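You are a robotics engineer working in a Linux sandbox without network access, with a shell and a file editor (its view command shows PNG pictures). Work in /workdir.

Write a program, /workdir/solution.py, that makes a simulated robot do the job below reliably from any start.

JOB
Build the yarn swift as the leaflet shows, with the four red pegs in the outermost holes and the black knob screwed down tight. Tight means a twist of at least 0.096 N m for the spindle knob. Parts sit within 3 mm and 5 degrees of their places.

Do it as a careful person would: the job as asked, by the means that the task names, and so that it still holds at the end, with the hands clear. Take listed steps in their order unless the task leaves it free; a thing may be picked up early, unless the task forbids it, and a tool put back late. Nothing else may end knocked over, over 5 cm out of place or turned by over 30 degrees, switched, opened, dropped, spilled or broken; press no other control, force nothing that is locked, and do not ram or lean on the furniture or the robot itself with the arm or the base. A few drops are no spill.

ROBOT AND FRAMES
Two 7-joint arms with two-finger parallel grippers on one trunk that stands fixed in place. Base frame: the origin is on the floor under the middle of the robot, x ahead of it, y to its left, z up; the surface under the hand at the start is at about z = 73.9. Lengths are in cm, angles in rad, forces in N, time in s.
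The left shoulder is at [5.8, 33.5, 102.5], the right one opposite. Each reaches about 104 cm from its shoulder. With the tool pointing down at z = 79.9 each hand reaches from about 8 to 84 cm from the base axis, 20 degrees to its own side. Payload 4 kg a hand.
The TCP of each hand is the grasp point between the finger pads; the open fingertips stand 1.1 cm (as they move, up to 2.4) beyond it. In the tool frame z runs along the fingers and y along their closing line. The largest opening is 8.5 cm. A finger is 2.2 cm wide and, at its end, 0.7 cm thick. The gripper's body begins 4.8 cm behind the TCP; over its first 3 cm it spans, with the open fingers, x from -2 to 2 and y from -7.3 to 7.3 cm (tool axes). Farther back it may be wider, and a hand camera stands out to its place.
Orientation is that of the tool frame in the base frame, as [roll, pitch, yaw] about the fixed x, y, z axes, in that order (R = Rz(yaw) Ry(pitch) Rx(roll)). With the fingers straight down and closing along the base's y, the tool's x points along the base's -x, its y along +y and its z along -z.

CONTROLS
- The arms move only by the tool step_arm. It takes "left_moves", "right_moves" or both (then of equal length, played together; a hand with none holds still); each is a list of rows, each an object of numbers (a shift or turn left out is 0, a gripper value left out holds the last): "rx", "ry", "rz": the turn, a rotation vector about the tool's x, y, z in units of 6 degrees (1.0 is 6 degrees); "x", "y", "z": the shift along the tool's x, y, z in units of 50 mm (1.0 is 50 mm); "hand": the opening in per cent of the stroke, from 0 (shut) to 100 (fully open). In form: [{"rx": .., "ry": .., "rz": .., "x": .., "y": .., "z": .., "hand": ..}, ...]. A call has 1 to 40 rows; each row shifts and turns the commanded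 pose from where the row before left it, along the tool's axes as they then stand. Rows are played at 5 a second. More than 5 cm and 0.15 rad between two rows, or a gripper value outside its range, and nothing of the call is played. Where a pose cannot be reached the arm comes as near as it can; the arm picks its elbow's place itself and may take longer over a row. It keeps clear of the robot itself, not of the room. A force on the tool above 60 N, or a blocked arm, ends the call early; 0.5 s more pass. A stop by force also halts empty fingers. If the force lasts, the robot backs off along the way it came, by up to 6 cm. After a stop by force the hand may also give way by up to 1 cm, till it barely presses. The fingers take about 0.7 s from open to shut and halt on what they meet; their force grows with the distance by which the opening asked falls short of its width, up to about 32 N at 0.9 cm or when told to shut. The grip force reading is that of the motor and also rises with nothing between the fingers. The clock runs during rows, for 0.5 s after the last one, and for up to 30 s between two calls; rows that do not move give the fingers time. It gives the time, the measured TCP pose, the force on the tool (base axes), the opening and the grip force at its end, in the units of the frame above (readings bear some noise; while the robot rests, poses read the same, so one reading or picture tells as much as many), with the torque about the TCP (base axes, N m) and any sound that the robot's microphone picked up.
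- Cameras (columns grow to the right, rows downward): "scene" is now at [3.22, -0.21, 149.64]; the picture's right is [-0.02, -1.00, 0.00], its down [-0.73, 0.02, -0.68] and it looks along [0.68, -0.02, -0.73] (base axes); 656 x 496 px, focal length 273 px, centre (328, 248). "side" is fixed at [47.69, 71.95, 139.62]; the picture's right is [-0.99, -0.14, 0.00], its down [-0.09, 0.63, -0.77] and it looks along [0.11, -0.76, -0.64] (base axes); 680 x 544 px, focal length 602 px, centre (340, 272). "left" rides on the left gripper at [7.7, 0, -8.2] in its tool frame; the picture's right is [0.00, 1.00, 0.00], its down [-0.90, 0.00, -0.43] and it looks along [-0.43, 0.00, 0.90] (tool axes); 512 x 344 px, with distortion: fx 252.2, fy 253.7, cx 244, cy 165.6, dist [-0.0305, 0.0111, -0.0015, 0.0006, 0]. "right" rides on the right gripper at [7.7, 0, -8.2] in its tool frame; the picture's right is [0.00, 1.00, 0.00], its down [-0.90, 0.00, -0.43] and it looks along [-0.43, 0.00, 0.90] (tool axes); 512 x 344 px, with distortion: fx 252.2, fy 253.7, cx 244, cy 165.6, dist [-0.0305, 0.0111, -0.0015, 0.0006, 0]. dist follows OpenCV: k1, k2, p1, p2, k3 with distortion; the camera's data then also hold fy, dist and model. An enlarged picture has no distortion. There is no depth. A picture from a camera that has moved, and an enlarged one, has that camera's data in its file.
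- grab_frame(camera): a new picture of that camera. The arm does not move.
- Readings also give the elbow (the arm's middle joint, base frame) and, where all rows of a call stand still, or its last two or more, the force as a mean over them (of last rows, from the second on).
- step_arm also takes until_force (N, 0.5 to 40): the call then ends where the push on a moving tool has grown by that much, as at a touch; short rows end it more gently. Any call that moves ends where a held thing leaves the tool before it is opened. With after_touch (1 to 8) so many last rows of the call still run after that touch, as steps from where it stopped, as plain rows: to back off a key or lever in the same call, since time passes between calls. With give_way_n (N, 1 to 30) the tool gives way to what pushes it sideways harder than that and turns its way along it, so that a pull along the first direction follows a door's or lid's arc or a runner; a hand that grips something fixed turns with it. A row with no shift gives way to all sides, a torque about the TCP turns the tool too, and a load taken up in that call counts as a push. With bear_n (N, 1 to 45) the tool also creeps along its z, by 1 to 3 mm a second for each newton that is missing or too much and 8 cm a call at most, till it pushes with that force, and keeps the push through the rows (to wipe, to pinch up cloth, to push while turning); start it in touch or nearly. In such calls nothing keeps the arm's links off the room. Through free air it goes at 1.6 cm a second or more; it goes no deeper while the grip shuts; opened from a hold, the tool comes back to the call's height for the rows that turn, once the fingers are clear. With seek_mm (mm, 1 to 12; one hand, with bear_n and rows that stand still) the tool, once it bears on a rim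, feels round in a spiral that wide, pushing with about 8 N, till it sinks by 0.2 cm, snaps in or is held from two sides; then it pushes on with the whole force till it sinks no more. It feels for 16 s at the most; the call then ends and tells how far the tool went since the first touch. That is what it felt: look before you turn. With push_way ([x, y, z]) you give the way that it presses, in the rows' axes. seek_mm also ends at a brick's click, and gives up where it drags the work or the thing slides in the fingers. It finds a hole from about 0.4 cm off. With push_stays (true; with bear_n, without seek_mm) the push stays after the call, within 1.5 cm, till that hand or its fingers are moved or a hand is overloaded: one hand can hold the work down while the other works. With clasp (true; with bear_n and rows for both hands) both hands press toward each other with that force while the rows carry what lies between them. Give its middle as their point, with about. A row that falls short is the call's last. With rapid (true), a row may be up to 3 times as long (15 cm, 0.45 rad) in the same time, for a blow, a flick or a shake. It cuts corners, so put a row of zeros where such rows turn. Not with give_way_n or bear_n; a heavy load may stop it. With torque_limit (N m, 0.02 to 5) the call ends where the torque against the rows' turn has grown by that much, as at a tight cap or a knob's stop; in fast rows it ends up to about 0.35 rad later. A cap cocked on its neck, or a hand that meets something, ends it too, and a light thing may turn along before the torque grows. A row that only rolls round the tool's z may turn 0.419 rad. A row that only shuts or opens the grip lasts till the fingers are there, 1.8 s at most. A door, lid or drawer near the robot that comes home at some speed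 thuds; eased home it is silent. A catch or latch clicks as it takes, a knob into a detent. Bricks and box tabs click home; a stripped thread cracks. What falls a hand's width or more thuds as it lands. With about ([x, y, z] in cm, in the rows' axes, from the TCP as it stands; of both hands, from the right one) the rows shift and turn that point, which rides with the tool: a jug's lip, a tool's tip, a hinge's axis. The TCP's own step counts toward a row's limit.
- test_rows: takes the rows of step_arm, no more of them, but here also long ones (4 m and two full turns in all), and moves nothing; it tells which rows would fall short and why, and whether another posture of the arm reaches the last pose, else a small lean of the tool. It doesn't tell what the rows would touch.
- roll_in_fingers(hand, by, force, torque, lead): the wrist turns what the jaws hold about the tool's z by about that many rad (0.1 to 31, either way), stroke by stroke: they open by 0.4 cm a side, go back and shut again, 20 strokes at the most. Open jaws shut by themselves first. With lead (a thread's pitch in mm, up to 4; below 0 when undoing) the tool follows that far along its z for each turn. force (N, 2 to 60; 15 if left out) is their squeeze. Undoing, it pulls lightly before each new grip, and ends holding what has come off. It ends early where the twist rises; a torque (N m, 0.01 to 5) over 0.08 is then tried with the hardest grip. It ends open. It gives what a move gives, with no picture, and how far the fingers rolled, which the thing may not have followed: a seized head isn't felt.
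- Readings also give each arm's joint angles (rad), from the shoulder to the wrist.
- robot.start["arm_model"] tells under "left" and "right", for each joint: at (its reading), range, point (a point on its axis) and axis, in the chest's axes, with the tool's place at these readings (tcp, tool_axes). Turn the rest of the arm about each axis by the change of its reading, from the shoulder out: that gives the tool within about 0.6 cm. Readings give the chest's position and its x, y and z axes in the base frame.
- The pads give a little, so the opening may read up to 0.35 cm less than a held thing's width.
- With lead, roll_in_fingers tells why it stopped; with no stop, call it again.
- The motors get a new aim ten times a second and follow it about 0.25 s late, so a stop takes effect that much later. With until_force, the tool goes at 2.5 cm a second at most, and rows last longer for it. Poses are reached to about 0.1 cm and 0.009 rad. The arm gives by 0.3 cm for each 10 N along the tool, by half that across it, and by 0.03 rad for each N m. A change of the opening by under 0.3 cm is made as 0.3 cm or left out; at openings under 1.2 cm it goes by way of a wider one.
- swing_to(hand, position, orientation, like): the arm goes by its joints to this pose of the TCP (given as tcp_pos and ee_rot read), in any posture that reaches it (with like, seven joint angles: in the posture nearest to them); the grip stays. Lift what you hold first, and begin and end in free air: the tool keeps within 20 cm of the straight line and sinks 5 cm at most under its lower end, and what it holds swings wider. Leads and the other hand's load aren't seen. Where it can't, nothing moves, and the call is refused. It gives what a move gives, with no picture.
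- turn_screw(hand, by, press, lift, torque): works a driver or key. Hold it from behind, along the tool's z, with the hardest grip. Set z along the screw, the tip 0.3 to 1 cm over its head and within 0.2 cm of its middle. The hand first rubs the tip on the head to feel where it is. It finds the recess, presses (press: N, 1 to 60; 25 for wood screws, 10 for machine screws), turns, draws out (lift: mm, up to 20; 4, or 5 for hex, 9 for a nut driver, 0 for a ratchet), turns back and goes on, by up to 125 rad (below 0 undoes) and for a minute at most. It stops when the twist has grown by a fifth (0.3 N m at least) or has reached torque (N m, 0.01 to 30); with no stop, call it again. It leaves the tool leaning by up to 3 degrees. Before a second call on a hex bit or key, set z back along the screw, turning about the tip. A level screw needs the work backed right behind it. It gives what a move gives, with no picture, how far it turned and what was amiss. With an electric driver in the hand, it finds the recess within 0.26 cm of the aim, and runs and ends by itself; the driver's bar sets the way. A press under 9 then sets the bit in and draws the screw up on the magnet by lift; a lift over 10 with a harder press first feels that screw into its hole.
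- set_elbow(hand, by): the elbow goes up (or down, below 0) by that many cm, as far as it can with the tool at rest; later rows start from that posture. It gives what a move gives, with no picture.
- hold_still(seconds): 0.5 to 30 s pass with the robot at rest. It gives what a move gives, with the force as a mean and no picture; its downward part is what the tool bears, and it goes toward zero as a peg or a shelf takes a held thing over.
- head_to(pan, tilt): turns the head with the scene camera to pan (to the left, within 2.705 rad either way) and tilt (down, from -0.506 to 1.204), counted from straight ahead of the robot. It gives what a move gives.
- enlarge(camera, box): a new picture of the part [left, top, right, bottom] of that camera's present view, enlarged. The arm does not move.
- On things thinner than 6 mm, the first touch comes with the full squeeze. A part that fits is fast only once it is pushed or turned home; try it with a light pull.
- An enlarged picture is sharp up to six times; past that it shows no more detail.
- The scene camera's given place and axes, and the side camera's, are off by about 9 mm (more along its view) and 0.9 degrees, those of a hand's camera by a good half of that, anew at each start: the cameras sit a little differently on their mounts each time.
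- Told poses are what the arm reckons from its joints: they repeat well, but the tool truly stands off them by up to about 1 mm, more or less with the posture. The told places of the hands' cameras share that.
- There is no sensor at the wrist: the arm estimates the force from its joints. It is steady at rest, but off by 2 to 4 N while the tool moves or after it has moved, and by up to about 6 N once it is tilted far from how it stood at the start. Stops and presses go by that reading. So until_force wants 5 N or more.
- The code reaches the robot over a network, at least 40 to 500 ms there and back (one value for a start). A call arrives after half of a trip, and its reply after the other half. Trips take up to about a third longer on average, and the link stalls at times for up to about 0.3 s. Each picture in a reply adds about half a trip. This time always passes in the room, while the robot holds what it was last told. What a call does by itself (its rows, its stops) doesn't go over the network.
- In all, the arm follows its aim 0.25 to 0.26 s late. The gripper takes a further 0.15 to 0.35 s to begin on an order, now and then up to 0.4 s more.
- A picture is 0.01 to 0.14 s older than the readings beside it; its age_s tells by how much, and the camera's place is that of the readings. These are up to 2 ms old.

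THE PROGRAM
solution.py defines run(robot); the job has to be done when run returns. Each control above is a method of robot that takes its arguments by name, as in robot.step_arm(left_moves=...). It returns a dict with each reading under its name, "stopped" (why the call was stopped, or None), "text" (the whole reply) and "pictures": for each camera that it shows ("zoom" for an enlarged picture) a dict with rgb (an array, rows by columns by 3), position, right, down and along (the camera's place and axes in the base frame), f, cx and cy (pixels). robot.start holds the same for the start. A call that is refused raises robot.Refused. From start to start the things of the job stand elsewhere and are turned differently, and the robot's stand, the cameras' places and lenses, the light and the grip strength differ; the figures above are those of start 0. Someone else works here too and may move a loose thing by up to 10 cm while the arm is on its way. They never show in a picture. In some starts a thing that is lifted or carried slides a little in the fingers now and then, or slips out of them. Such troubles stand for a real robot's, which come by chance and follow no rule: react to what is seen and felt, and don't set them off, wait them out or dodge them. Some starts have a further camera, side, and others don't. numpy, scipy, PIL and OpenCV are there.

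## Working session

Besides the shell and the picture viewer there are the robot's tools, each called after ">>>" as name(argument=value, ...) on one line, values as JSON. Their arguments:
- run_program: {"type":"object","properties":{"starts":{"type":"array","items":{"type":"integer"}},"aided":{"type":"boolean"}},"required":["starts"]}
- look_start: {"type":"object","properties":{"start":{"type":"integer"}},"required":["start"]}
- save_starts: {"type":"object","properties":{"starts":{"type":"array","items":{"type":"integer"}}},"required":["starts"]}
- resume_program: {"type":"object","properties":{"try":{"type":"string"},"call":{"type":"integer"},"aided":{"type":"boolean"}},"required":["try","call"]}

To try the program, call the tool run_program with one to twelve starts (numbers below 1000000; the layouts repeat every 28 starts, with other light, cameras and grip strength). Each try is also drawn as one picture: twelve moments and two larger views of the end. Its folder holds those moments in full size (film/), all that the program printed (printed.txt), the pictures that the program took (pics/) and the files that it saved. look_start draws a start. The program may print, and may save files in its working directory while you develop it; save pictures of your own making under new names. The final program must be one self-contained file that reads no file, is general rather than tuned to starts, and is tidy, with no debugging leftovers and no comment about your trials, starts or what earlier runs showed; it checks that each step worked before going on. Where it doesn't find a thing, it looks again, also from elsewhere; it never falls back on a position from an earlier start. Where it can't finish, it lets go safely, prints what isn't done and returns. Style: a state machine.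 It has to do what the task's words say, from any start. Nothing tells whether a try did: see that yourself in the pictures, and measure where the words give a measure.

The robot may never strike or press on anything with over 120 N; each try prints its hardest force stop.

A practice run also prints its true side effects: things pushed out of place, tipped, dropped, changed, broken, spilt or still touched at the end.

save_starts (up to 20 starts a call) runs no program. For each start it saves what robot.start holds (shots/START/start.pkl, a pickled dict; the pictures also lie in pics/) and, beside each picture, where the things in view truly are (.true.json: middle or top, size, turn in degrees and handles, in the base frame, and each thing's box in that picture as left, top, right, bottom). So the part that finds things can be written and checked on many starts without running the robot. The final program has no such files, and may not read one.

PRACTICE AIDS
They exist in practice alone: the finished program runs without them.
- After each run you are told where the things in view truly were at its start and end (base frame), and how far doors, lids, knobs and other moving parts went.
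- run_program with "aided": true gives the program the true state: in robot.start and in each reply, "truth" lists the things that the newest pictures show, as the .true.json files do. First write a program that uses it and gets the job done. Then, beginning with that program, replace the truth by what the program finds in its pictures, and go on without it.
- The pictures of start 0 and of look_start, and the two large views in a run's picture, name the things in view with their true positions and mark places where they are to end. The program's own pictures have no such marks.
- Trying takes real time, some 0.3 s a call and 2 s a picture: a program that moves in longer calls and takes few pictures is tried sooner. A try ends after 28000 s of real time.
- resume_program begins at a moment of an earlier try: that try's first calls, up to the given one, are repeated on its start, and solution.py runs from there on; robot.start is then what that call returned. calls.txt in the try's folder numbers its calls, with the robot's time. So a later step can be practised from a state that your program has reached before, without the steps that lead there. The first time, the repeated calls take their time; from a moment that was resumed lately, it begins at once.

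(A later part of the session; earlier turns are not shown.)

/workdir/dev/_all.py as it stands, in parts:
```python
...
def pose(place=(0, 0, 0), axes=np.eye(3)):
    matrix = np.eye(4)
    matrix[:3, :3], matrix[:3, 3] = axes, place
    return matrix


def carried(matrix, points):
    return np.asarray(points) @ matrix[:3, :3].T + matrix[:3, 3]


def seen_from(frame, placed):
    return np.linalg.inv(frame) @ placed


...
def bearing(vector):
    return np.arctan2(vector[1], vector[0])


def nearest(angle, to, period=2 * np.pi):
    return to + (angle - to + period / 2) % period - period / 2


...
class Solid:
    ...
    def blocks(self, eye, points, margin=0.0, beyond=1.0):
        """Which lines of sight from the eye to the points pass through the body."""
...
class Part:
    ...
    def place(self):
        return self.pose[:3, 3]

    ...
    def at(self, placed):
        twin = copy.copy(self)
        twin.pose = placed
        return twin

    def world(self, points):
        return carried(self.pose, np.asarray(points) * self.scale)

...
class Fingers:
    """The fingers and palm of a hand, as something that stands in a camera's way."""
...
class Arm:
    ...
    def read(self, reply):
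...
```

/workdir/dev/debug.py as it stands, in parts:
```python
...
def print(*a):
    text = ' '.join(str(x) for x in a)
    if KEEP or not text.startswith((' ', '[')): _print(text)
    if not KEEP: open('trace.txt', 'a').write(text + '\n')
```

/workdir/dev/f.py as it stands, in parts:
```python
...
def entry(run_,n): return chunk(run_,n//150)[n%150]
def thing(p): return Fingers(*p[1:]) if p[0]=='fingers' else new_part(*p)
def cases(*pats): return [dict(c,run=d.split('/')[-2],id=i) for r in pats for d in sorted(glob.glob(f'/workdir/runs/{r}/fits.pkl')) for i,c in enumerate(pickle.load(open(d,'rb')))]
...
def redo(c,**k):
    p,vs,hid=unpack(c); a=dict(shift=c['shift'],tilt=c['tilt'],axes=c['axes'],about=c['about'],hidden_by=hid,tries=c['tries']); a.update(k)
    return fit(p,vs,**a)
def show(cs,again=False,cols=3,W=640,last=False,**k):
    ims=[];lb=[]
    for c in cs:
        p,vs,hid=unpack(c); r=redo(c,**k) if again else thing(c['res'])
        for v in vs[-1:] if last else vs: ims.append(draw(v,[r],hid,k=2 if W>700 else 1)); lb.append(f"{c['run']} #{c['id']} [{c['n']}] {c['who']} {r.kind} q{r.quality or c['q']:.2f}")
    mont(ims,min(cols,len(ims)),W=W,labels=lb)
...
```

```bash
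cd /workdir && python3 - <<'E'
exec(open('/workdir/dev/f.py').read())
for n in (794,796,815,817,819,843,845,847):
    q=entry('021_start9',n)[2]
    print(n,entry('021_start9',n-1)[2]['left_tcp_pos'])
    for t in q['truth']:
        if 'dark' in t['name'] or 'peg' in t['name']: print('   ',{k:v for k,v in t.items() if k not in('box',)})
E
```

```text
794 [51.31, 15.62, 83.9]
    {'name': 'dark swift arm', 'centre': [68.0, 25.0, 78.3], 'size': [42.4, 3.1, 1.7], 'yaw': 29.0, 'tilt': 0, 'foot_top_z': [77.4, 79.2]}
    {'name': 'red swift peg', 'centre': [58.4, 41.8, 82.3], 'size': [1.8, 1.8, 8.7], 'yaw': -89.0, 'tilt': 0, 'foot_top_z': [78.0, 86.6]}
    {'name': 'red swift peg', 'centre': [84.8, 34.4, 82.2], 'size': [1.8, 1.8, 8.7], 'yaw': -86.0, 'tilt': 0, 'foot_top_z': [77.9, 86.6]}
    {'name': 'red swift peg', 'centre': [77.5, 8.4, 82.3], 'size': [1.8, 1.8, 8.7], 'yaw': -97.0, 'tilt': 0, 'foot_top_z': [78.0, 86.6]}
    {'name': 'red swift peg', 'centre': [51.2, 15.7, 83.5], 'size': [1.8, 1.8, 8.7], 'yaw': -147.0, 'tilt': 0, 'foot_top_z': [79.2, 87.8]}
796 [51.31, 15.62, 83.69]
    {'name': 'dark swift arm', 'centre': [68.0, 25.0, 78.3], 'size': [42.4, 3.1, 1.7], 'yaw': 29.0, 'tilt': 0, 'foot_top_z': [77.3, 79.3]}
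    {'name': 'red swift peg', 'centre': [58.4, 41.8, 82.3], 'size': [1.8, 1.8, 8.7], 'yaw': -89.0, 'tilt': 0, 'foot_top_z': [78.0, 86.6]}
    {'name': 'red swift peg', 'centre': [84.7, 34.4, 82.4], 'size': [1.8, 1.8, 8.7], 'yaw': -86.0, 'tilt': 0, 'foot_top_z': [78.1, 86.7]}
    {'name': 'red swift peg', 'centre': [77.5, 8.4, 82.3], 'size': [1.8, 1.8, 8.7], 'yaw': -97.0, 'tilt': 0, 'foot_top_z': [78.0, 86.6]}
    {'name': 'red swift peg', 'centre': [51.2, 15.7, 83.3], 'size': [1.8, 1.8, 8.7], 'yaw': -147.0, 'tilt': 0, 'foot_top_z': [79.0, 87.6]}
815 [51.33, 15.58, 83.88]
    {'name': 'dark swift arm', 'centre': [68.0, 25.0, 78.3], 'size': [42.4, 3.1, 1.7], 'yaw': 29.0, 'tilt': 0, 'foot_top_z': [77.4, 79.2]}
    {'name': 'red swift peg', 'centre': [58.4, 41.8, 82.3], 'size': [1.8, 1.8, 8.7], 'yaw': -89.0, 'tilt': 0, 'foot_top_z': [78.0, 86.6]}
    {'name': 'red swift peg', 'centre': [84.8, 34.5, 82.2], 'size': [1.8, 1.8, 8.7], 'yaw': -86.0, 'tilt': 0, 'foot_top_z': [77.9, 86.6]}
    {'name': 'red swift peg', 'centre': [77.5, 8.4, 82.3], 'size': [1.8, 1.8, 8.7], 'yaw': -97.0, 'tilt': 0, 'foot_top_z': [78.0, 86.6]}
    {'name': 'red swift peg', 'centre': [51.3, 15.6, 83.5], 'size': [1.8, 1.8, 8.7], 'yaw': -147.0, 'tilt': 0, 'foot_top_z': [79.2, 87.8]}
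817 [51.33, 15.6, 83.69]
    {'name': 'dark swift arm', 'centre': [68.0, 25.0, 78.3], 'size': [42.4, 3.1, 1.7], 'yaw': 29.0, 'tilt': 0, 'foot_top_z': [77.3, 79.3]}
    {'name': 'red swift peg', 'centre': [58.4, 41.8, 82.3], 'size': [1.8, 1.8, 8.7], 'yaw': -89.0, 'tilt': 0, 'foot_top_z': [78.0, 86.6]}
    {'name': 'red swift peg', 'centre': [84.8, 34.4, 82.4], 'size': [1.8, 1.8, 8.7], 'yaw': -86.0, 'tilt': 0, 'foot_top_z': [78.1, 86.7]}
    {'name': 'red swift peg', 'centre': [77.5, 8.4, 82.3], 'size': [1.8, 1.8, 8.7], 'yaw': -97.0, 'tilt': 0, 'foot_top_z': [78.0, 86.6]}
    {'name': 'red swift peg', 'centre': [51.2, 15.6, 83.3], 'size': [1.8, 1.8, 8.7], 'yaw': -147.0, 'tilt': 0, 'foot_top_z': [79.0, 87.6]}
819 [51.24, 15.58, 83.48]
    {'name': 'dark swift arm', 'centre': [68.0, 25.0, 78.4], 'size': [42.4, 3.1, 1.7], 'yaw': 29.0, 'tilt': 1, 'foot_top_z': [77.0, 79.7]}
    {'name': 'red swift peg', 'centre': [58.4, 41.8, 82.3], 'size': [1.8, 1.8, 8.7], 'yaw': -89.0, 'tilt': 0, 'foot_top_z': [78.0, 86.6]}
    {'name': 'red swift peg', 'centre': [84.8, 34.5, 81.9], 'size': [1.8, 1.8, 8.7], 'yaw': -86.0, 'tilt': 1, 'foot_top_z': [77.5, 86.3]}
    {'name': 'red swift peg', 'centre': [77.5, 8.4, 82.3], 'size': [1.8, 1.8, 8.7], 'yaw': -97.0, 'tilt': 0, 'foot_top_z': [78.0, 86.6]}
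    {'name': 'red swift peg', 'centre': [51.2, 15.6, 83.1], 'size': [1.8, 1.8, 8.7], 'yaw': -147.0, 'tilt': 0, 'foot_top_z': [78.8, 87.4]}
843 [51.24, 15.64, 84.08]
    {'name': 'dark swift arm', 'centre': [67.9, 25.0, 78.3], 'size': [42.4, 3.1, 1.7], 'yaw': 29.0, 'tilt': 1, 'foot_top_z': [77.2, 79.4]}
    {'name': 'red swift peg', 'centre': [58.5, 41.9, 82.3], 'size': [1.8, 1.8, 8.7], 'yaw': -89.0, 'tilt': 0, 'foot_top_z': [78.0, 86.6]}
    {'name': 'red swift peg', 'centre': [84.8, 34.4, 82.1], 'size': [1.8, 1.8, 8.7], 'yaw': -86.0, 'tilt': 1, 'foot_top_z': [77.7, 86.4]}
    {'name': 'red swift peg', 'centre': [77.4, 8.3, 82.3], 'size': [1.8, 1.8, 8.7], 'yaw': -97.0, 'tilt': 0, 'foot_top_z': [78.0, 86.6]}
    {'name': 'red swift peg', 'centre': [51.2, 15.7, 83.7], 'size': [1.8, 1.8, 8.7], 'yaw': -147.0, 'tilt': 0, 'foot_top_z': [79.3, 88.0]}
845 [51.26, 15.56, 83.86]
    {'name': 'dark swift arm', 'centre': [67.9, 25.0, 78.3], 'size': [42.4, 3.1, 1.7], 'yaw': 29.0, 'tilt': 0, 'foot_top_z': [77.4, 79.3]}
    {'name': 'red swift peg', 'centre': [58.5, 41.9, 82.3], 'size': [1.8, 1.8, 8.7], 'yaw': -89.0, 'tilt': 0, 'foot_top_z': [78.0, 86.6]}
    {'name': 'red swift peg', 'centre': [84.8, 34.4, 82.2], 'size': [1.8, 1.8, 8.7], 'yaw': -86.0, 'tilt': 0, 'foot_top_z': [77.9, 86.5]}
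    {'name': 'red swift peg', 'centre': [77.4, 8.3, 82.3], 'size': [1.8, 1.8, 8.7], 'yaw': -97.0, 'tilt': 0, 'foot_top_z': [78.0, 86.6]}
    {'name': 'red swift peg', 'centre': [51.2, 15.6, 83.5], 'size': [1.8, 1.8, 8.7], 'yaw': -147.0, 'tilt': 0, 'foot_top_z': [79.1, 87.8]}
847 [51.25, 15.67, 83.7]
    {'name': 'dark swift arm', 'centre': [67.9, 25.0, 78.4], 'size': [42.4, 3.1, 1.7], 'yaw': 29.0, 'tilt': 2, 'foot_top_z': [76.9, 79.8]}
    {'name': 'red swift peg', 'centre': [58.5, 41.9, 82.3], 'size': [1.8, 1.8, 8.7], 'yaw': -89.0, 'tilt': 0, 'foot_top_z': [78.0, 86.6]}
    {'name': 'red swift peg', 'centre': [84.9, 34.5, 81.8], 'size': [1.8, 1.8, 8.7], 'yaw': -86.0, 'tilt': 2, 'foot_top_z': [77.4, 86.1]}
    {'name': 'red swift peg', 'centre': [77.4, 8.3, 82.3], 'size': [1.8, 1.8, 8.7], 'yaw': -97.0, 'tilt': 0, 'foot_top_z': [78.0, 86.6]}
    {'name': 'red swift peg', 'centre': [51.2, 15.7, 83.3], 'size': [1.8, 1.8, 8.7], 'yaw': -147.0, 'tilt': 1, 'foot_top_z': [78.9, 87.6]}
```

```bash
cd /workdir && python3 dev/f.py 021_start9 350 351 383 && python3 - <<'E'
exec(open('/workdir/dev/f.py').read())
for c in cases('021*'):
    if c['who']=='measure' and c['part'][0]=='peg':
        tool=c['views'][0][4][0][1]
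        r=thing(c['res']); l=r.at(seen_from(tool,r.pose))
        print(c['run'],c['id'],c['views'][0][2],f"q{c['q']:.2f}",'tip y %.3f head y %.3f'%(l.place[1],l.world((0,0,8))[1]),'open',c['views'][0][4][0][2], 'lean %.0f'%np.degrees(np.arccos(-tool[2,2])))
E
```

```text
021_start0 190 left q0.83 tip y -0.027 head y -0.021 open 1.64 lean 15
021_start0 229 left q0.82 tip y -0.007 head y 0.001 open 1.64 lean 15
021_start0 266 left q0.70 tip y -0.033 head y -0.034 open 1.64 lean 15
021_start0 305 left q0.79 tip y -0.038 head y -0.006 open 1.64 lean 15
021_start0 338 left q0.76 tip y -0.049 head y -0.005 open 1.64 lean 15
021_start14 138 left q0.93 tip y -0.014 head y 0.037 open 1.68 lean 28
021_start14 175 left q0.81 tip y 0.025 head y 0.025 open 1.65 lean 15
021_start14 212 left q0.85 tip y -0.044 head y -0.007 open 1.65 lean 22
021_start14 247 left q0.82 tip y -0.014 head y 0.006 open 1.65 lean 15
021_start3 146 left q0.90 tip y -0.009 head y -0.004 open 1.68 lean 34
021_start3 180 left q0.83 tip y -0.015 head y -0.019 open 1.68 lean 15
021_start3 234 left q0.91 tip y -0.015 head y -0.026 open 1.68 lean 22
021_start3 272 left q0.79 tip y 0.035 head y 0.022 open 1.68 lean 15
021_start9 183 left q0.69 tip y -0.017 head y -0.033 open 1.69 lean 15
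021_start9 219 left q0.74 tip y -0.023 head y -0.002 open 1.64 lean 15
021_start9 255 left q0.59 tip y 0.043 head y 0.031 open 1.64 lean 15
021_start9 256 left q0.59 tip y 0.043 head y 0.032 open 1.64 lean 15
021_start9 266 left q0.72 tip y 0.035 head y -0.027 open 1.64 lean 15
021_start9 307 left q0.81 tip y -0.088 head y -0.035 open 1.64 lean 22
021_start9 350 left q0.63 tip y -0.003 head y -0.017 open 1.69 lean 15
021_start9 383 left q0.69 tip y -0.058 head y -0.045 open 1.69 lean 15
021_start9 402 left q0.63 tip y -0.023 head y -0.018 open 1.69 lean 15
021_start9 435 right q0.80 tip y 0.001 head y -0.025 open 1.64 lean 15
021_start9 482 right q0.76 tip y -0.017 head y -0.059 open 1.64 lean 15
021_start9 578 left q0.72 tip y -0.005 head y -0.008 open 1.69 lean 15
021_start9 625 left q0.71 tip y 0.011 head y 0.013 open 1.69 lean 16
021_start9 644 left q0.71 tip y -0.014 head y -0.015 open 1.69 lean 16
021_start9 679 left q0.91 tip y -0.048 head y -0.054 open 1.56 lean 33
```

View /workdir/dev/m.png

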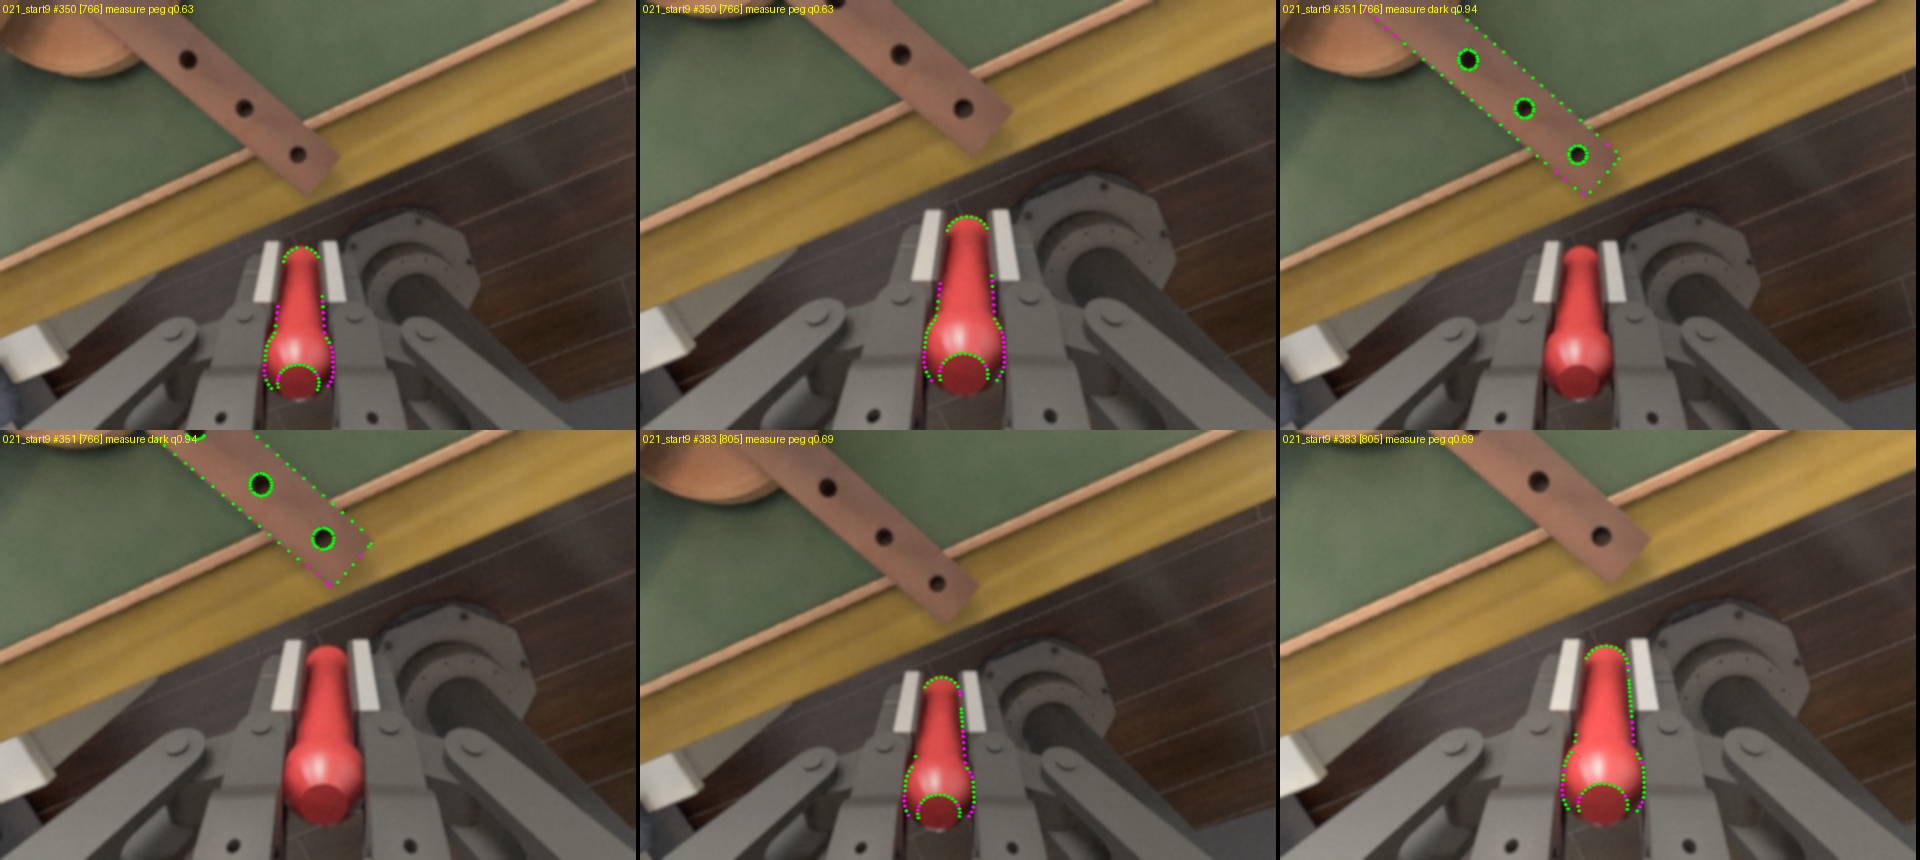

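```bash
cd /workdir && python3 - <<'E'
exec(open('/workdir/dev/f.py').read())
C=cases('021*')
for c in C:
    if c['who']=='__init__' and c['part'][0] in('pale','dark'):
        r=thing(c['res']); t=[t for t in c['truth'] if r.kind in t['name']][0]
        eye=c['views'][0][1][:3,3]
        print(c['run'],c['id'],r.kind,f"q{c['q']:.2f}",'raised %.2f'%(r.pose[2,0]*19.1),'true +-%.2f'%((t['foot_top_z'][1]-t['foot_top_z'][0]-t['size'][2])/2),'angle to sight %.0f'%np.degrees(nearest(r.heading-bearing(r.place-eye),0,np.pi)))
E
```

```text
021_start0 189 pale q0.98 raised 0.06 true +-0.00 angle to sight 30
021_start0 218 pale q0.97 raised 0.09 true +-0.05 angle to sight 30
021_start0 228 pale q0.99 raised 0.06 true +-0.05 angle to sight 31
021_start0 255 pale q0.99 raised 0.03 true +-0.05 angle to sight 31
021_start0 265 dark q0.92 raised 0.04 true +-0.00 angle to sight 89
021_start0 294 dark q0.88 raised 0.08 true +-0.00 angle to sight 89
021_start0 304 dark q0.93 raised 0.01 true +-0.00 angle to sight -44
021_start0 337 dark q0.91 raised 1.38 true +-1.50 angle to sight -44
021_start0 384 dark q0.88 raised 0.04 true +-0.10 angle to sight -42
021_start14 137 pale q0.97 raised 0.06 true +-0.05 angle to sight 35
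021_start14 164 pale q0.96 raised 0.09 true +-0.05 angle to sight 35
021_start14 174 pale q0.99 raised 0.05 true +-0.05 angle to sight 44
021_start14 201 pale q0.98 raised 0.03 true +-0.05 angle to sight 44
021_start14 211 dark q0.95 raised 0.03 true +-0.00 angle to sight -73
021_start14 236 dark q0.96 raised 0.08 true +-0.10 angle to sight -73
021_start14 246 dark q0.90 raised -0.01 true +-0.05 angle to sight -26
021_start14 281 dark q0.94 raised -0.01 true +-0.00 angle to sight -25
021_start3 145 pale q0.94 raised 0.10 true +-0.05 angle to sight 48
021_start3 170 pale q0.92 raised 0.09 true +-0.05 angle to sight 48
021_start3 179 pale q0.99 raised 0.05 true +-0.05 angle to sight 42
021_start3 224 pale q0.97 raised 0.03 true +-0.05 angle to sight 42
021_start3 233 dark q0.89 raised -0.01 true +--0.00 angle to sight -59
021_start3 262 dark q0.88 raised 0.02 true +-0.05 angle to sight -59
021_start3 271 dark q0.90 raised 0.01 true +-0.05 angle to sight -20
021_start3 318 dark q0.85 raised -0.14 true +--0.00 angle to sight -20
021_start9 182 pale q0.98 raised 0.05 true +-0.00 angle to sight 33
021_start9 218 pale q0.97 raised 0.03 true +-0.00 angle to sight 26
021_start9 245 pale q0.95 raised 0.05 true +-0.05 angle to sight 26
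021_start9 254 pale q0.97 raised 0.05 true +-0.05 angle to sight 40
021_start9 265 pale q0.98 raised 0.05 true +-0.05 angle to sight 40
021_start9 296 pale q0.97 raised 0.02 true +-0.00 angle to sight 40
021_start9 306 dark q0.93 raised -0.02 true +-0.00 angle to sight -55
021_start9 339 dark q0.92 raised 0.00 true +-0.05 angle to sight -55
021_start9 349 dark q0.92 raised -0.01 true +-0.05 angle to sight -36
021_start9 382 dark q0.95 raised -0.06 true +-0.05 angle to sight -41
021_start9 401 dark q0.94 raised 0.13 true +-0.25 angle to sight -41
021_start9 434 dark q0.88 raised 1.30 true +-1.55 angle to sight 61
021_start9 481 dark q0.93 raised -0.01 true +-0.10 angle to sight 61
021_start9 577 pale q0.96 raised -0.02 true +-0.10 angle to sight 26
021_start9 624 pale q0.95 raised -0.02 true +-0.10 angle to sight 26
021_start9 643 pale q0.95 raised -0.02 true +-0.10 angle to sight 26
021_start9 668 pale q0.94 raised 0.02 true +-0.00 angle to sight 26
021_start9 678 pale q0.96 raised 0.07 true +-0.05 angle to sight 50
021_start9 717 pale q0.95 raised 0.02 true +-0.00 angle to sight 50
```

```bash
cd /workdir && python3 - <<'E'
exec(open('/workdir/dev/f.py').read())
C=[c for c in cases('021*') if c['who']=='measure' and c['part'][0]=='peg']
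for c in C:
    out=[]
    for m in (0.06,0.15,0.25):
        def hides(self, eye, points):
            eye, points = carried(self.to_tool, eye), carried(self.to_tool, points)
            return np.any([solid.blocks(eye, points, m) for solid in self.solids], axis=0)
        Fingers.hides=hides
        tool=c['views'][0][4][0][1]
        r=redo(c); l=r.at(seen_from(tool,r.pose))
        out.append(f"q{r.quality:.2f} {l.place} ")
    print(c['run'],c['id'],*out)
E
```

```text
021_start0 190 q0.83 [-1.17 -0.03  4.72]  q0.86 [-1.16 -0.03  4.71]  q0.81 [-1.16 -0.02  4.71] 
021_start0 229 q0.82 [-1.11 -0.01  4.64]  q0.83 [-1.1  -0.01  4.61]  q0.80 [-1.06 -0.01  4.55] 
021_start0 266 q0.70 [-1.1  -0.03  4.59]  q0.83 [-1.13 -0.03  4.64]  q0.83 [-1.09 -0.04  4.56] 
021_start0 305 q0.79 [-1.2  -0.04  4.7 ]  q0.83 [-1.2  -0.04  4.7 ]  q0.81 [-1.18 -0.04  4.67] 
021_start0 338 q0.76 [-1.24 -0.05  4.75]  q0.82 [-1.22 -0.05  4.72]  q0.82 [-1.2  -0.05  4.68] 
021_start14 138 q0.93 [-1.97 -0.01  4.19]  q0.94 [-1.97 -0.01  4.19]  q0.95 [-1.97 -0.    4.2 ] 
021_start14 175 q0.81 [-1.25  0.03  4.68]  q0.82 [-1.24  0.02  4.67]  q0.79 [-1.22  0.02  4.65] 
021_start14 212 q0.85 [-1.65 -0.04  4.47]  q0.87 [-1.65 -0.04  4.47]  q0.87 [-1.65 -0.04  4.47] 
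021_start14 247 q0.82 [-1.2  -0.01  4.83]  q0.81 [-1.19 -0.02  4.82]  q0.79 [-1.16 -0.02  4.76] 
021_start3 146 q0.90 [-2.39 -0.01  3.9 ]  q0.92 [-2.39 -0.01  3.9 ]  q0.92 [-2.39 -0.02  3.91] 
021_start3 180 q0.83 [-1.2  -0.01  4.71]  q0.84 [-1.19 -0.01  4.69]  q0.84 [-1.17 -0.02  4.66] 
021_start3 234 q0.91 [-1.63 -0.01  4.29]  q0.93 [-1.63 -0.01  4.29]  q0.91 [-1.64 -0.    4.31] 
021_start3 272 q0.79 [-0.94  0.04  4.42]  q0.82 [-0.94  0.03  4.42]  q0.85 [-0.94  0.03  4.43] 
021_start9 183 q0.69 [-1.22 -0.02  4.61]  q0.71 [-1.21 -0.02  4.58]  q0.76 [-1.14 -0.01  4.46] 
021_start9 219 q0.74 [-1.18 -0.02  4.68]  q0.75 [-1.2  -0.02  4.73]  q0.80 [-1.07 -0.02  4.49] 
021_start9 255 q0.59 [-1.33  0.04  4.89]  q0.65 [-1.3   0.04  4.82]  q0.72 [-1.06  0.03  4.36] 
021_start9 256 q0.59 [-1.35  0.04  4.93]  q0.67 [-1.31  0.04  4.85]  q0.71 [-1.02  0.02  4.28] 
021_start9 266 q0.72 [-1.22  0.03  4.8 ]  q0.72 [-1.22  0.02  4.8 ]  q0.80 [-1.23  0.02  4.84] 
021_start9 307 q0.81 [-1.6  -0.09  4.55]  q0.88 [-1.6  -0.1   4.55]  q0.87 [-1.6  -0.09  4.55] 
021_start9 350 q0.63 [-1.3  -0.    4.59]  q0.72 [-1.19  0.    4.39]  q0.80 [-1.21  0.01  4.43] 
021_start9 383 q0.69 [-1.29 -0.06  4.5 ]  q0.73 [-1.26 -0.04  4.45]  q0.81 [-1.21 -0.04  4.35] 
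021_start9 402 q0.63 [-1.27 -0.02  4.63]  q0.74 [-1.2  -0.02  4.49]  q0.77 [-1.17 -0.01  4.43] 
021_start9 435 q0.80 [-1.2   0.    4.58]  q0.78 [-1.17 -0.    4.52]  q0.81 [-1.16 -0.01  4.51] 
021_start9 482 q0.76 [-1.17 -0.02  4.56]  q0.76 [-1.14 -0.02  4.52]  q0.80 [-1.13 -0.02  4.49] 
021_start9 578 q0.72 [-1.21 -0.01  4.36]  q0.79 [-1.2  -0.    4.34]  q0.90 [-1.21  0.    4.35] 
021_start9 625 q0.71 [-1.17  0.01  4.4 ]  q0.76 [-1.16  0.01  4.39]  q0.85 [-1.13  0.01  4.33] 
021_start9 644 q0.71 [-1.19 -0.01  4.37]  q0.79 [-1.18 -0.02  4.35]  q0.87 [-1.16 -0.02  4.33] 
021_start9 679 q0.91 [ 2.53 -0.05  6.55]  q0.96 [ 2.53 -0.05  6.54]  q0.96 [ 2.53 -0.05  6.56] 
```

```bash
cd /workdir && python3 - <<'E'
exec(open('/workdir/dev/f.py').read())
np.set_printoptions(precision=3,suppress=True)
C=[c for c in cases('021_start9') if c['who']=='measure' and c['part'][0]=='peg' and c['views'][0][2]=='left']
M=None
for c in C:
    out=[]
    for v in c['views']:
        m=seen_from(v[4][0][1],v[1]); M=m if M is None else M
        d=m@np.linalg.inv(M); out.append(carried(d,(-1.2,0,4.6))-(-1.2,0,4.6))
    print(c['id'],*out)
show([c for c in C if c['id'] in (307,255)],cols=2,W=960)
E
```

```text
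183 [ 0. -0.  0.] [ 0. -0.  0.]
219 [0.075 0.002 0.034] [0.075 0.001 0.034]
255 [ 0.014  0.049 -0.021] [ 0.015  0.049 -0.021]
256 [ 0.014  0.049 -0.021] [ 0.015  0.049 -0.021]
266 [ 0.059  0.025 -0.   ] [ 0.059  0.025 -0.   ]
307 [ 0.071 -0.055  0.029] [ 0.071 -0.055  0.029]
350 [ 0.043  0.006 -0.015] [ 0.046  0.006 -0.025]
383 [ 0.01  -0.04  -0.022] [ 0.01  -0.04  -0.022]
402 [ 0.074 -0.001  0.001] [ 0.075 -0.001  0.002]
578 [ 0.028  0.009 -0.046] [ 0.027  0.009 -0.047]
625 [0.064 0.038 0.005] [0.065 0.028 0.006]
644 [ 0.046  0.003 -0.022] [ 0.05   0.004 -0.03 ]
679 [0.102 0.004 0.039] [0.106 0.013 0.036]
```

View /workdir/dev/m.png

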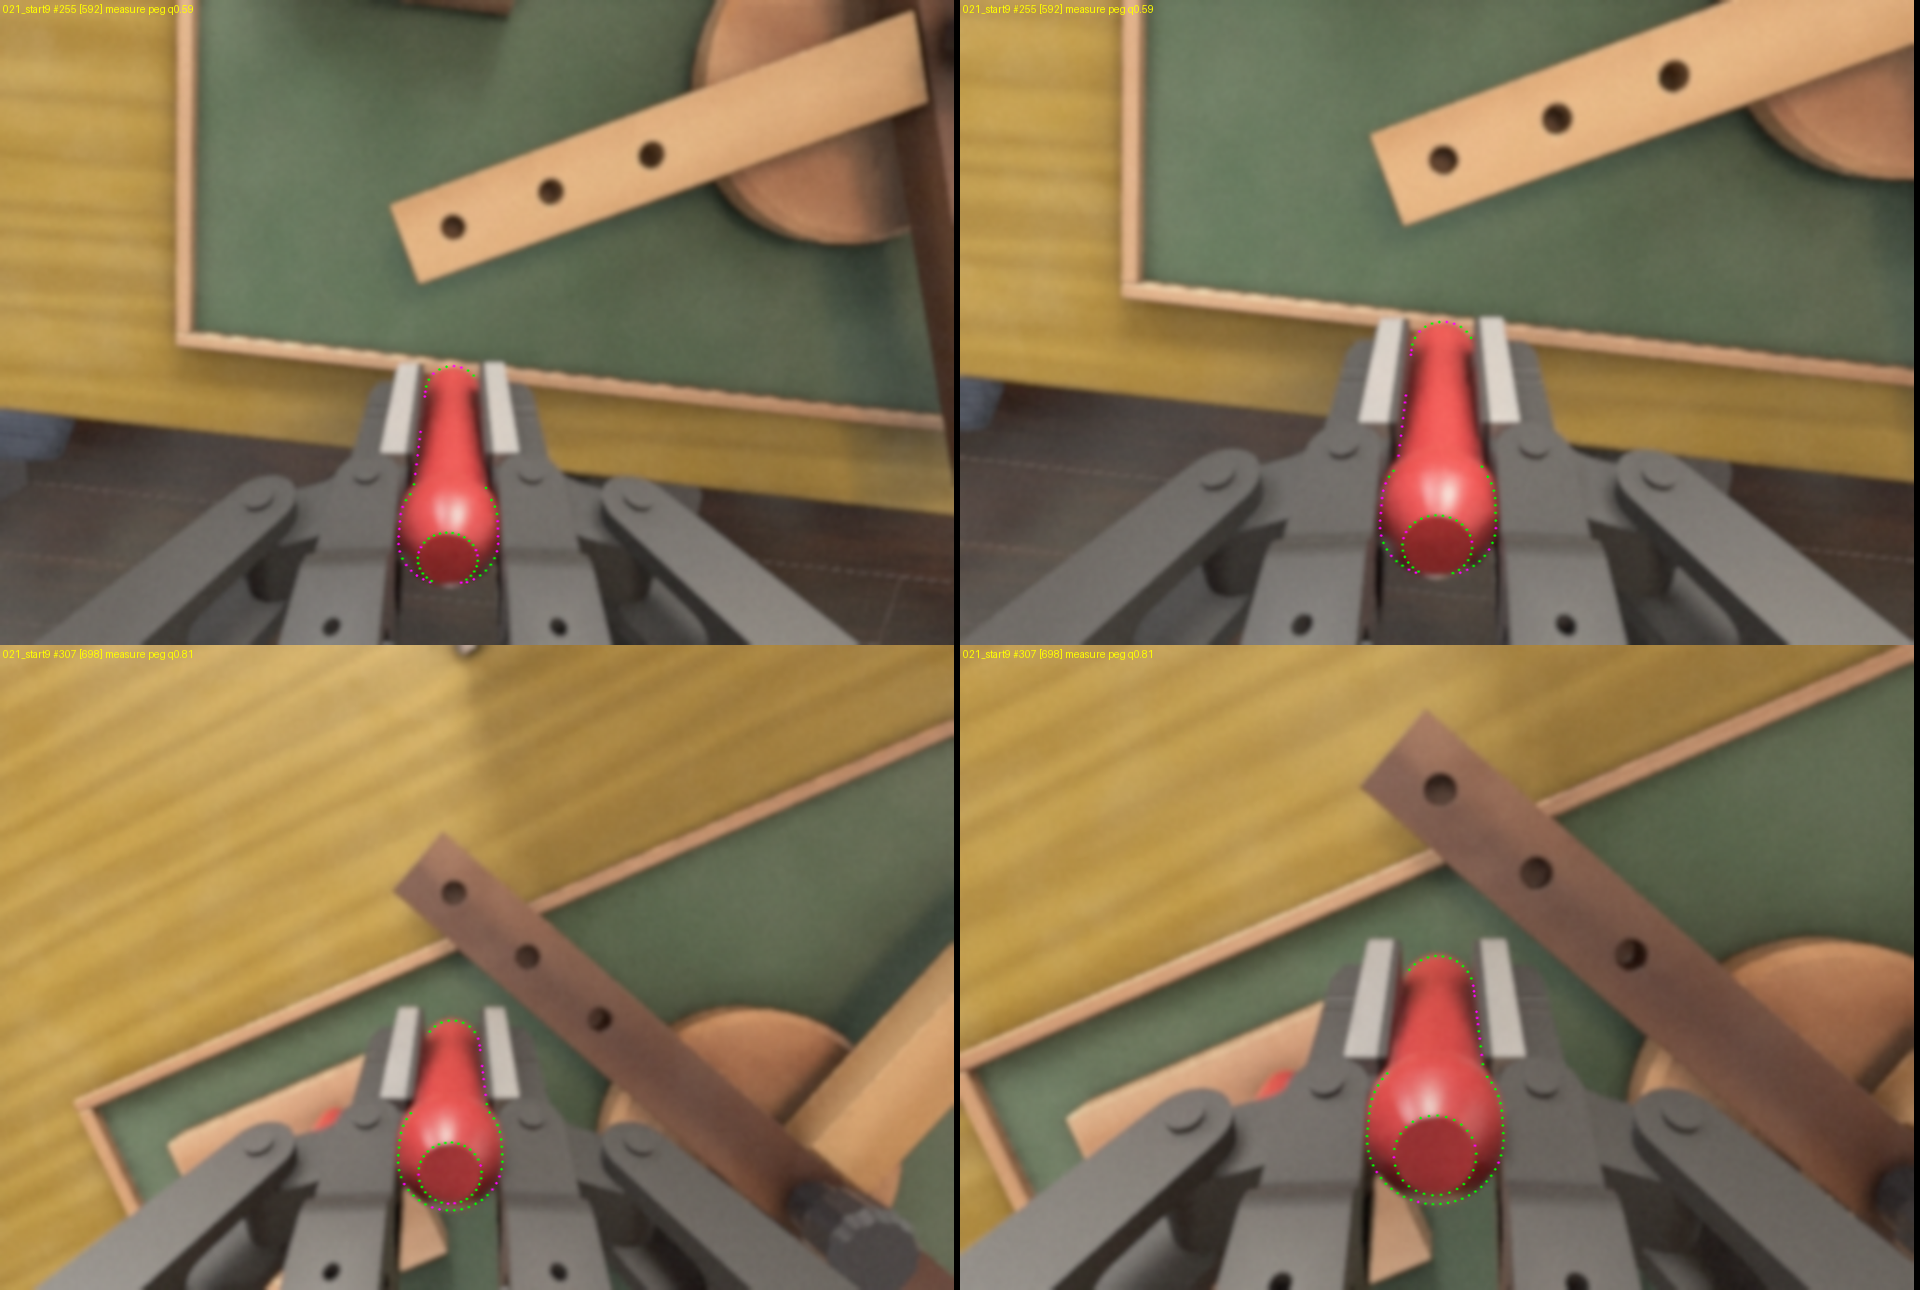

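```bash
cd /workdir && python3 - <<'E'
exec(open('/workdir/dev/f.py').read())
np.set_printoptions(precision=3,suppress=True)
run='021_start9'
q=entry(run,0)[2]
def tool(q,s='left'): return pose(q[s+'_tcp_pos'],Rotation.from_euler('xyz',q[s+'_ee_rot']).as_matrix())
def cam(p): return pose(p['position'],Rotation.from_matrix(np.c_[p['right'],p['down'],p['along']]).as_matrix())
M=seen_from(tool(q),cam(q['pictures']['left']))
for n in list(range(688,706))+list(range(757,800)):
    name,kw,q=entry(run,n)
    if name=='test_rows': continue
    s=f"{n} {name} {[k for k in kw if 'moves' in k] or kw.get('camera')} t={q.get('time_s')} "
    if 'left_tcp_pos' in q: s+=f"read {q['left_tcp_pos']} {q['left_ee_rot']} {q['left_joint angles']}"
    if kw.get('camera')=='left': s+=f" cam {(cam(q['pictures']['zoom'])@np.linalg.inv(M))[:3,3]} {q['pictures']['zoom']['position']}"
    s+=str(list(q.get('pictures',{})))
    print(s)
print(entry(run,771)[2]['text'])
E
```

```text
689 step_arm ['left_moves'] t=1104.8 read [75.71, 49.57, 87.89] [-3.14, -0.38, -0.353] [-0.278, 0.908, 0.136, 1.049, -0.438, 0.934, 0.916][]
690 step_arm ['left_moves'] t=1107.3 read [79.81, 36.25, 87.88] [3.141, -0.387, -0.346] [-0.031, 0.934, 0.202, 1.004, -0.429, 0.904, 0.686][]
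691 step_arm ['left_moves'] t=1108.8 read [79.69, 36.28, 86.56] [-3.14, -0.387, -0.346] [-0.033, 0.944, 0.195, 1.023, -0.433, 0.873, 0.696][]
693 step_arm ['right_moves'] t=1113.2 read [79.71, 36.3, 86.55] [-3.14, -0.387, -0.346] [-0.035, 0.944, 0.195, 1.023, -0.433, 0.873, 0.698][]
694 step_arm ['right_moves'] t=1114.6 read [79.71, 36.31, 86.55] [-3.14, -0.387, -0.346] [-0.035, 0.944, 0.195, 1.023, -0.433, 0.873, 0.698][]
695 enlarge right t=None ['zoom']
696 enlarge right t=None ['zoom']
697 enlarge left t=None  cam [79.755 36.309 86.526] [83.57 34.97 96.9 ]['zoom']
698 enlarge left t=None  cam [79.755 36.309 86.526] [83.57 34.97 96.9 ]['zoom']
699 step_arm ['left_moves'] t=1119.8 read [84.6, 34.47, 85.14] [3.142, -0.382, -0.356] [-0.017, 1.101, 0.215, 0.723, -0.415, 1.007, 0.604][]
700 enlarge right t=None ['zoom']
701 step_arm ['left_moves'] t=1121.9 read [84.49, 34.51, 84.54] [-3.142, -0.38, -0.348] [-0.014, 1.101, 0.215, 0.742, -0.415, 0.988, 0.6][]
702 enlarge right t=None ['zoom']
703 step_arm ['left_moves'] t=1123.8 read [84.47, 34.49, 84.37] [-3.142, -0.382, -0.348] [-0.014, 1.103, 0.213, 0.744, -0.417, 0.983, 0.602][]
704 enlarge right t=None ['zoom']
705 step_arm ['left_moves'] t=1125.7 read [84.61, 34.52, 84.12] [-3.142, -0.382, -0.348] [-0.016, 1.108, 0.213, 0.738, -0.417, 0.983, 0.602][]
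757 step_arm ['left_moves'] t=1184.5 read [76.28, 43.78, 78.56] [-3.14, -0.265, 0.698] [0.105, 1.082, 0.473, 1.018, -0.339, 0.89, -0.426][]
759 step_arm ['left_moves'] t=1186.7 read [76.26, 43.78, 85.22] [-3.14, -0.265, 0.7] [0.103, 1.002, 0.487, 0.963, -0.311, 1.019, -0.436][]
760 step_arm ['left_moves'] t=1191.2 read [46.44, 17.09, 86.41] [-3.138, -0.265, -0.354] [0.485, 0.396, 0.14, 2.096, -0.129, 0.391, 0.103][]
762 step_arm ['right_moves'] t=1195.2 read [46.44, 17.12, 86.41] [-3.138, -0.265, -0.354] [0.485, 0.396, 0.14, 2.096, -0.127, 0.389, 0.103][]
763 enlarge right t=None ['zoom']
764 enlarge right t=None ['zoom']
765 enlarge left t=None  cam [46.445 17.078 86.405] [51.4  15.27 96.21]['zoom']
766 enlarge left t=None  cam [46.445 17.078 86.415] [51.4  15.27 96.22]['zoom']
767 step_arm ['left_moves'] t=1200.2 read [51.32, 15.62, 85.19] [-3.141, -0.257, -0.345] [0.459, 0.508, 0.129, 1.941, -0.14, 0.443, 0.108][]
768 enlarge right t=None ['zoom']
769 step_arm ['left_moves'] t=1202.4 read [51.31, 15.56, 84.51] [-3.141, -0.257, -0.345] [0.457, 0.522, 0.124, 1.946, -0.143, 0.424, 0.11][]
770 enlarge right t=None ['zoom']
771 step_arm ['left_moves'] t=1204.2 read [51.32, 15.59, 84.3] [-3.141, -0.257, -0.345] [0.456, 0.525, 0.122, 1.948, -0.143, 0.417, 0.112][]
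772 enlarge right t=None ['zoom']
773 step_arm ['left_moves'] t=1206.2 read [51.31, 15.57, 84.1] [-3.141, -0.257, -0.345] [0.456, 0.529, 0.12, 1.95, -0.145, 0.412, 0.112][]
774 enlarge right t=None ['zoom']
775 step_arm ['left_moves'] t=1208.1 read [51.31, 15.57, 84.1] [-3.141, -0.257, -0.345] [0.456, 0.529, 0.12, 1.95, -0.145, 0.412, 0.112][]
776 enlarge right t=None ['zoom']
777 step_arm ['left_moves'] t=1210.0 read [51.25, 15.66, 84.1] [-3.141, -0.257, -0.345] [0.454, 0.527, 0.12, 1.953, -0.145, 0.41, 0.113][]
778 enlarge right t=None ['zoom']
779 step_arm ['left_moves'] t=1211.9 read [51.31, 15.57, 84.1] [-3.141, -0.257, -0.345] [0.456, 0.531, 0.12, 1.95, -0.145, 0.412, 0.112][]
780 enlarge right t=None ['zoom']
781 step_arm ['left_moves'] t=1213.8 read [51.31, 15.57, 84.1] [-3.141, -0.257, -0.345] [0.456, 0.531, 0.12, 1.95, -0.145, 0.412, 0.112][]
782 enlarge right t=None ['zoom']
783 step_arm ['left_moves'] t=1215.7 read [51.23, 15.71, 84.1] [3.129, -0.251, -0.342] [0.433, 0.529, 0.105, 1.948, -0.154, 0.419, 0.127][]
784 enlarge right t=None ['zoom']
785 step_arm ['left_moves'] t=1217.6 read [51.32, 15.62, 84.11] [-3.133, -0.253, -0.349] [0.468, 0.531, 0.133, 1.948, -0.136, 0.417, 0.103][]
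786 enlarge right t=None ['zoom']
787 step_arm ['left_moves'] t=1219.5 read [51.34, 15.66, 83.91] [-3.141, -0.257, -0.347] [0.45, 0.534, 0.117, 1.951, -0.145, 0.405, 0.115][]
788 enlarge right t=None ['zoom']
789 step_arm ['left_moves'] t=1221.4 read [51.31, 15.55, 83.89] [-3.141, -0.257, -0.347] [0.454, 0.534, 0.119, 1.951, -0.145, 0.407, 0.113][]
790 enlarge right t=None ['zoom']
791 step_arm ['left_moves'] t=1223.3 read [51.23, 15.64, 83.9] [-3.141, -0.257, -0.347] [0.452, 0.532, 0.117, 1.955, -0.145, 0.403, 0.115][]
792 enlarge right t=None ['zoom']
793 step_arm ['left_moves'] t=1225.2 read [51.31, 15.62, 83.9] [-3.141, -0.257, -0.347] [0.45, 0.534, 0.117, 1.951, -0.145, 0.405, 0.115][]
794 enlarge right t=None ['zoom']
795 step_arm ['left_moves'] t=1227.1 read [51.31, 15.62, 83.69] [-3.141, -0.257, -0.347] [0.449, 0.538, 0.115, 1.953, -0.145, 0.4, 0.117][]
796 enlarge right t=None ['zoom']
797 step_arm ['left_moves'] t=1232.4 read [51.28, 15.67, 85.33] [-3.141, -0.257, -0.347] [0.457, 0.504, 0.126, 1.941, -0.136, 0.447, 0.108][]
799 step_arm ['left_moves'] t=1234.5 read [46.45, 17.11, 86.51] [3.133, -0.26, -0.344] [0.463, 0.394, 0.12, 2.091, -0.131, 0.401, 0.103][]
time_s: 1204.2
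left_tcp_pos: [51.32, 15.59, 84.3]
left_ee_rot: [-3.141, -0.257, -0.345]
left_wrist_force: [0.8, 0.4, -1.2]
left_mean force: [0.79, 0.44, -1.31]
left_wrist_torque: [-0.09, 0.01, 0.06]
left_width: 1.69
left_finger_force: 45.8
left_joint angles: [0.456, 0.525, 0.122, 1.948, -0.143, 0.417, 0.112]
left_elbow: [25.3, 24.18, 138.79]
right_tcp_pos: [45.34, -16.65, 88.83]
right_ee_rot: [3.14, 0.44, -1.749]
right_wrist_force: [0.5, 1.7, -1.3]
right_mean force: [0.53, 1.71, -1.31]
right_wrist_torque: [-0.19, 0.02, -0.32]
right_width: 8.53
right_finger_force: 0.1
right_joint angles: [0.316, 0.422, 0.304, 2.037, -0.831, 0.785, -1.164]
right_elbow: [22.71, -28.1, 140.79]
left joints allow a turn about the tool's z of: [4.189, -4.014]
chest position: [-0.01, -0.01, 102.48]
chest axes: [[1.0, 0.0, 0.0], [0.0, 1.0, 0.0], [0.0, 0.0, 1.0]]
head pan, tilt: [0.0, 0.852]
```

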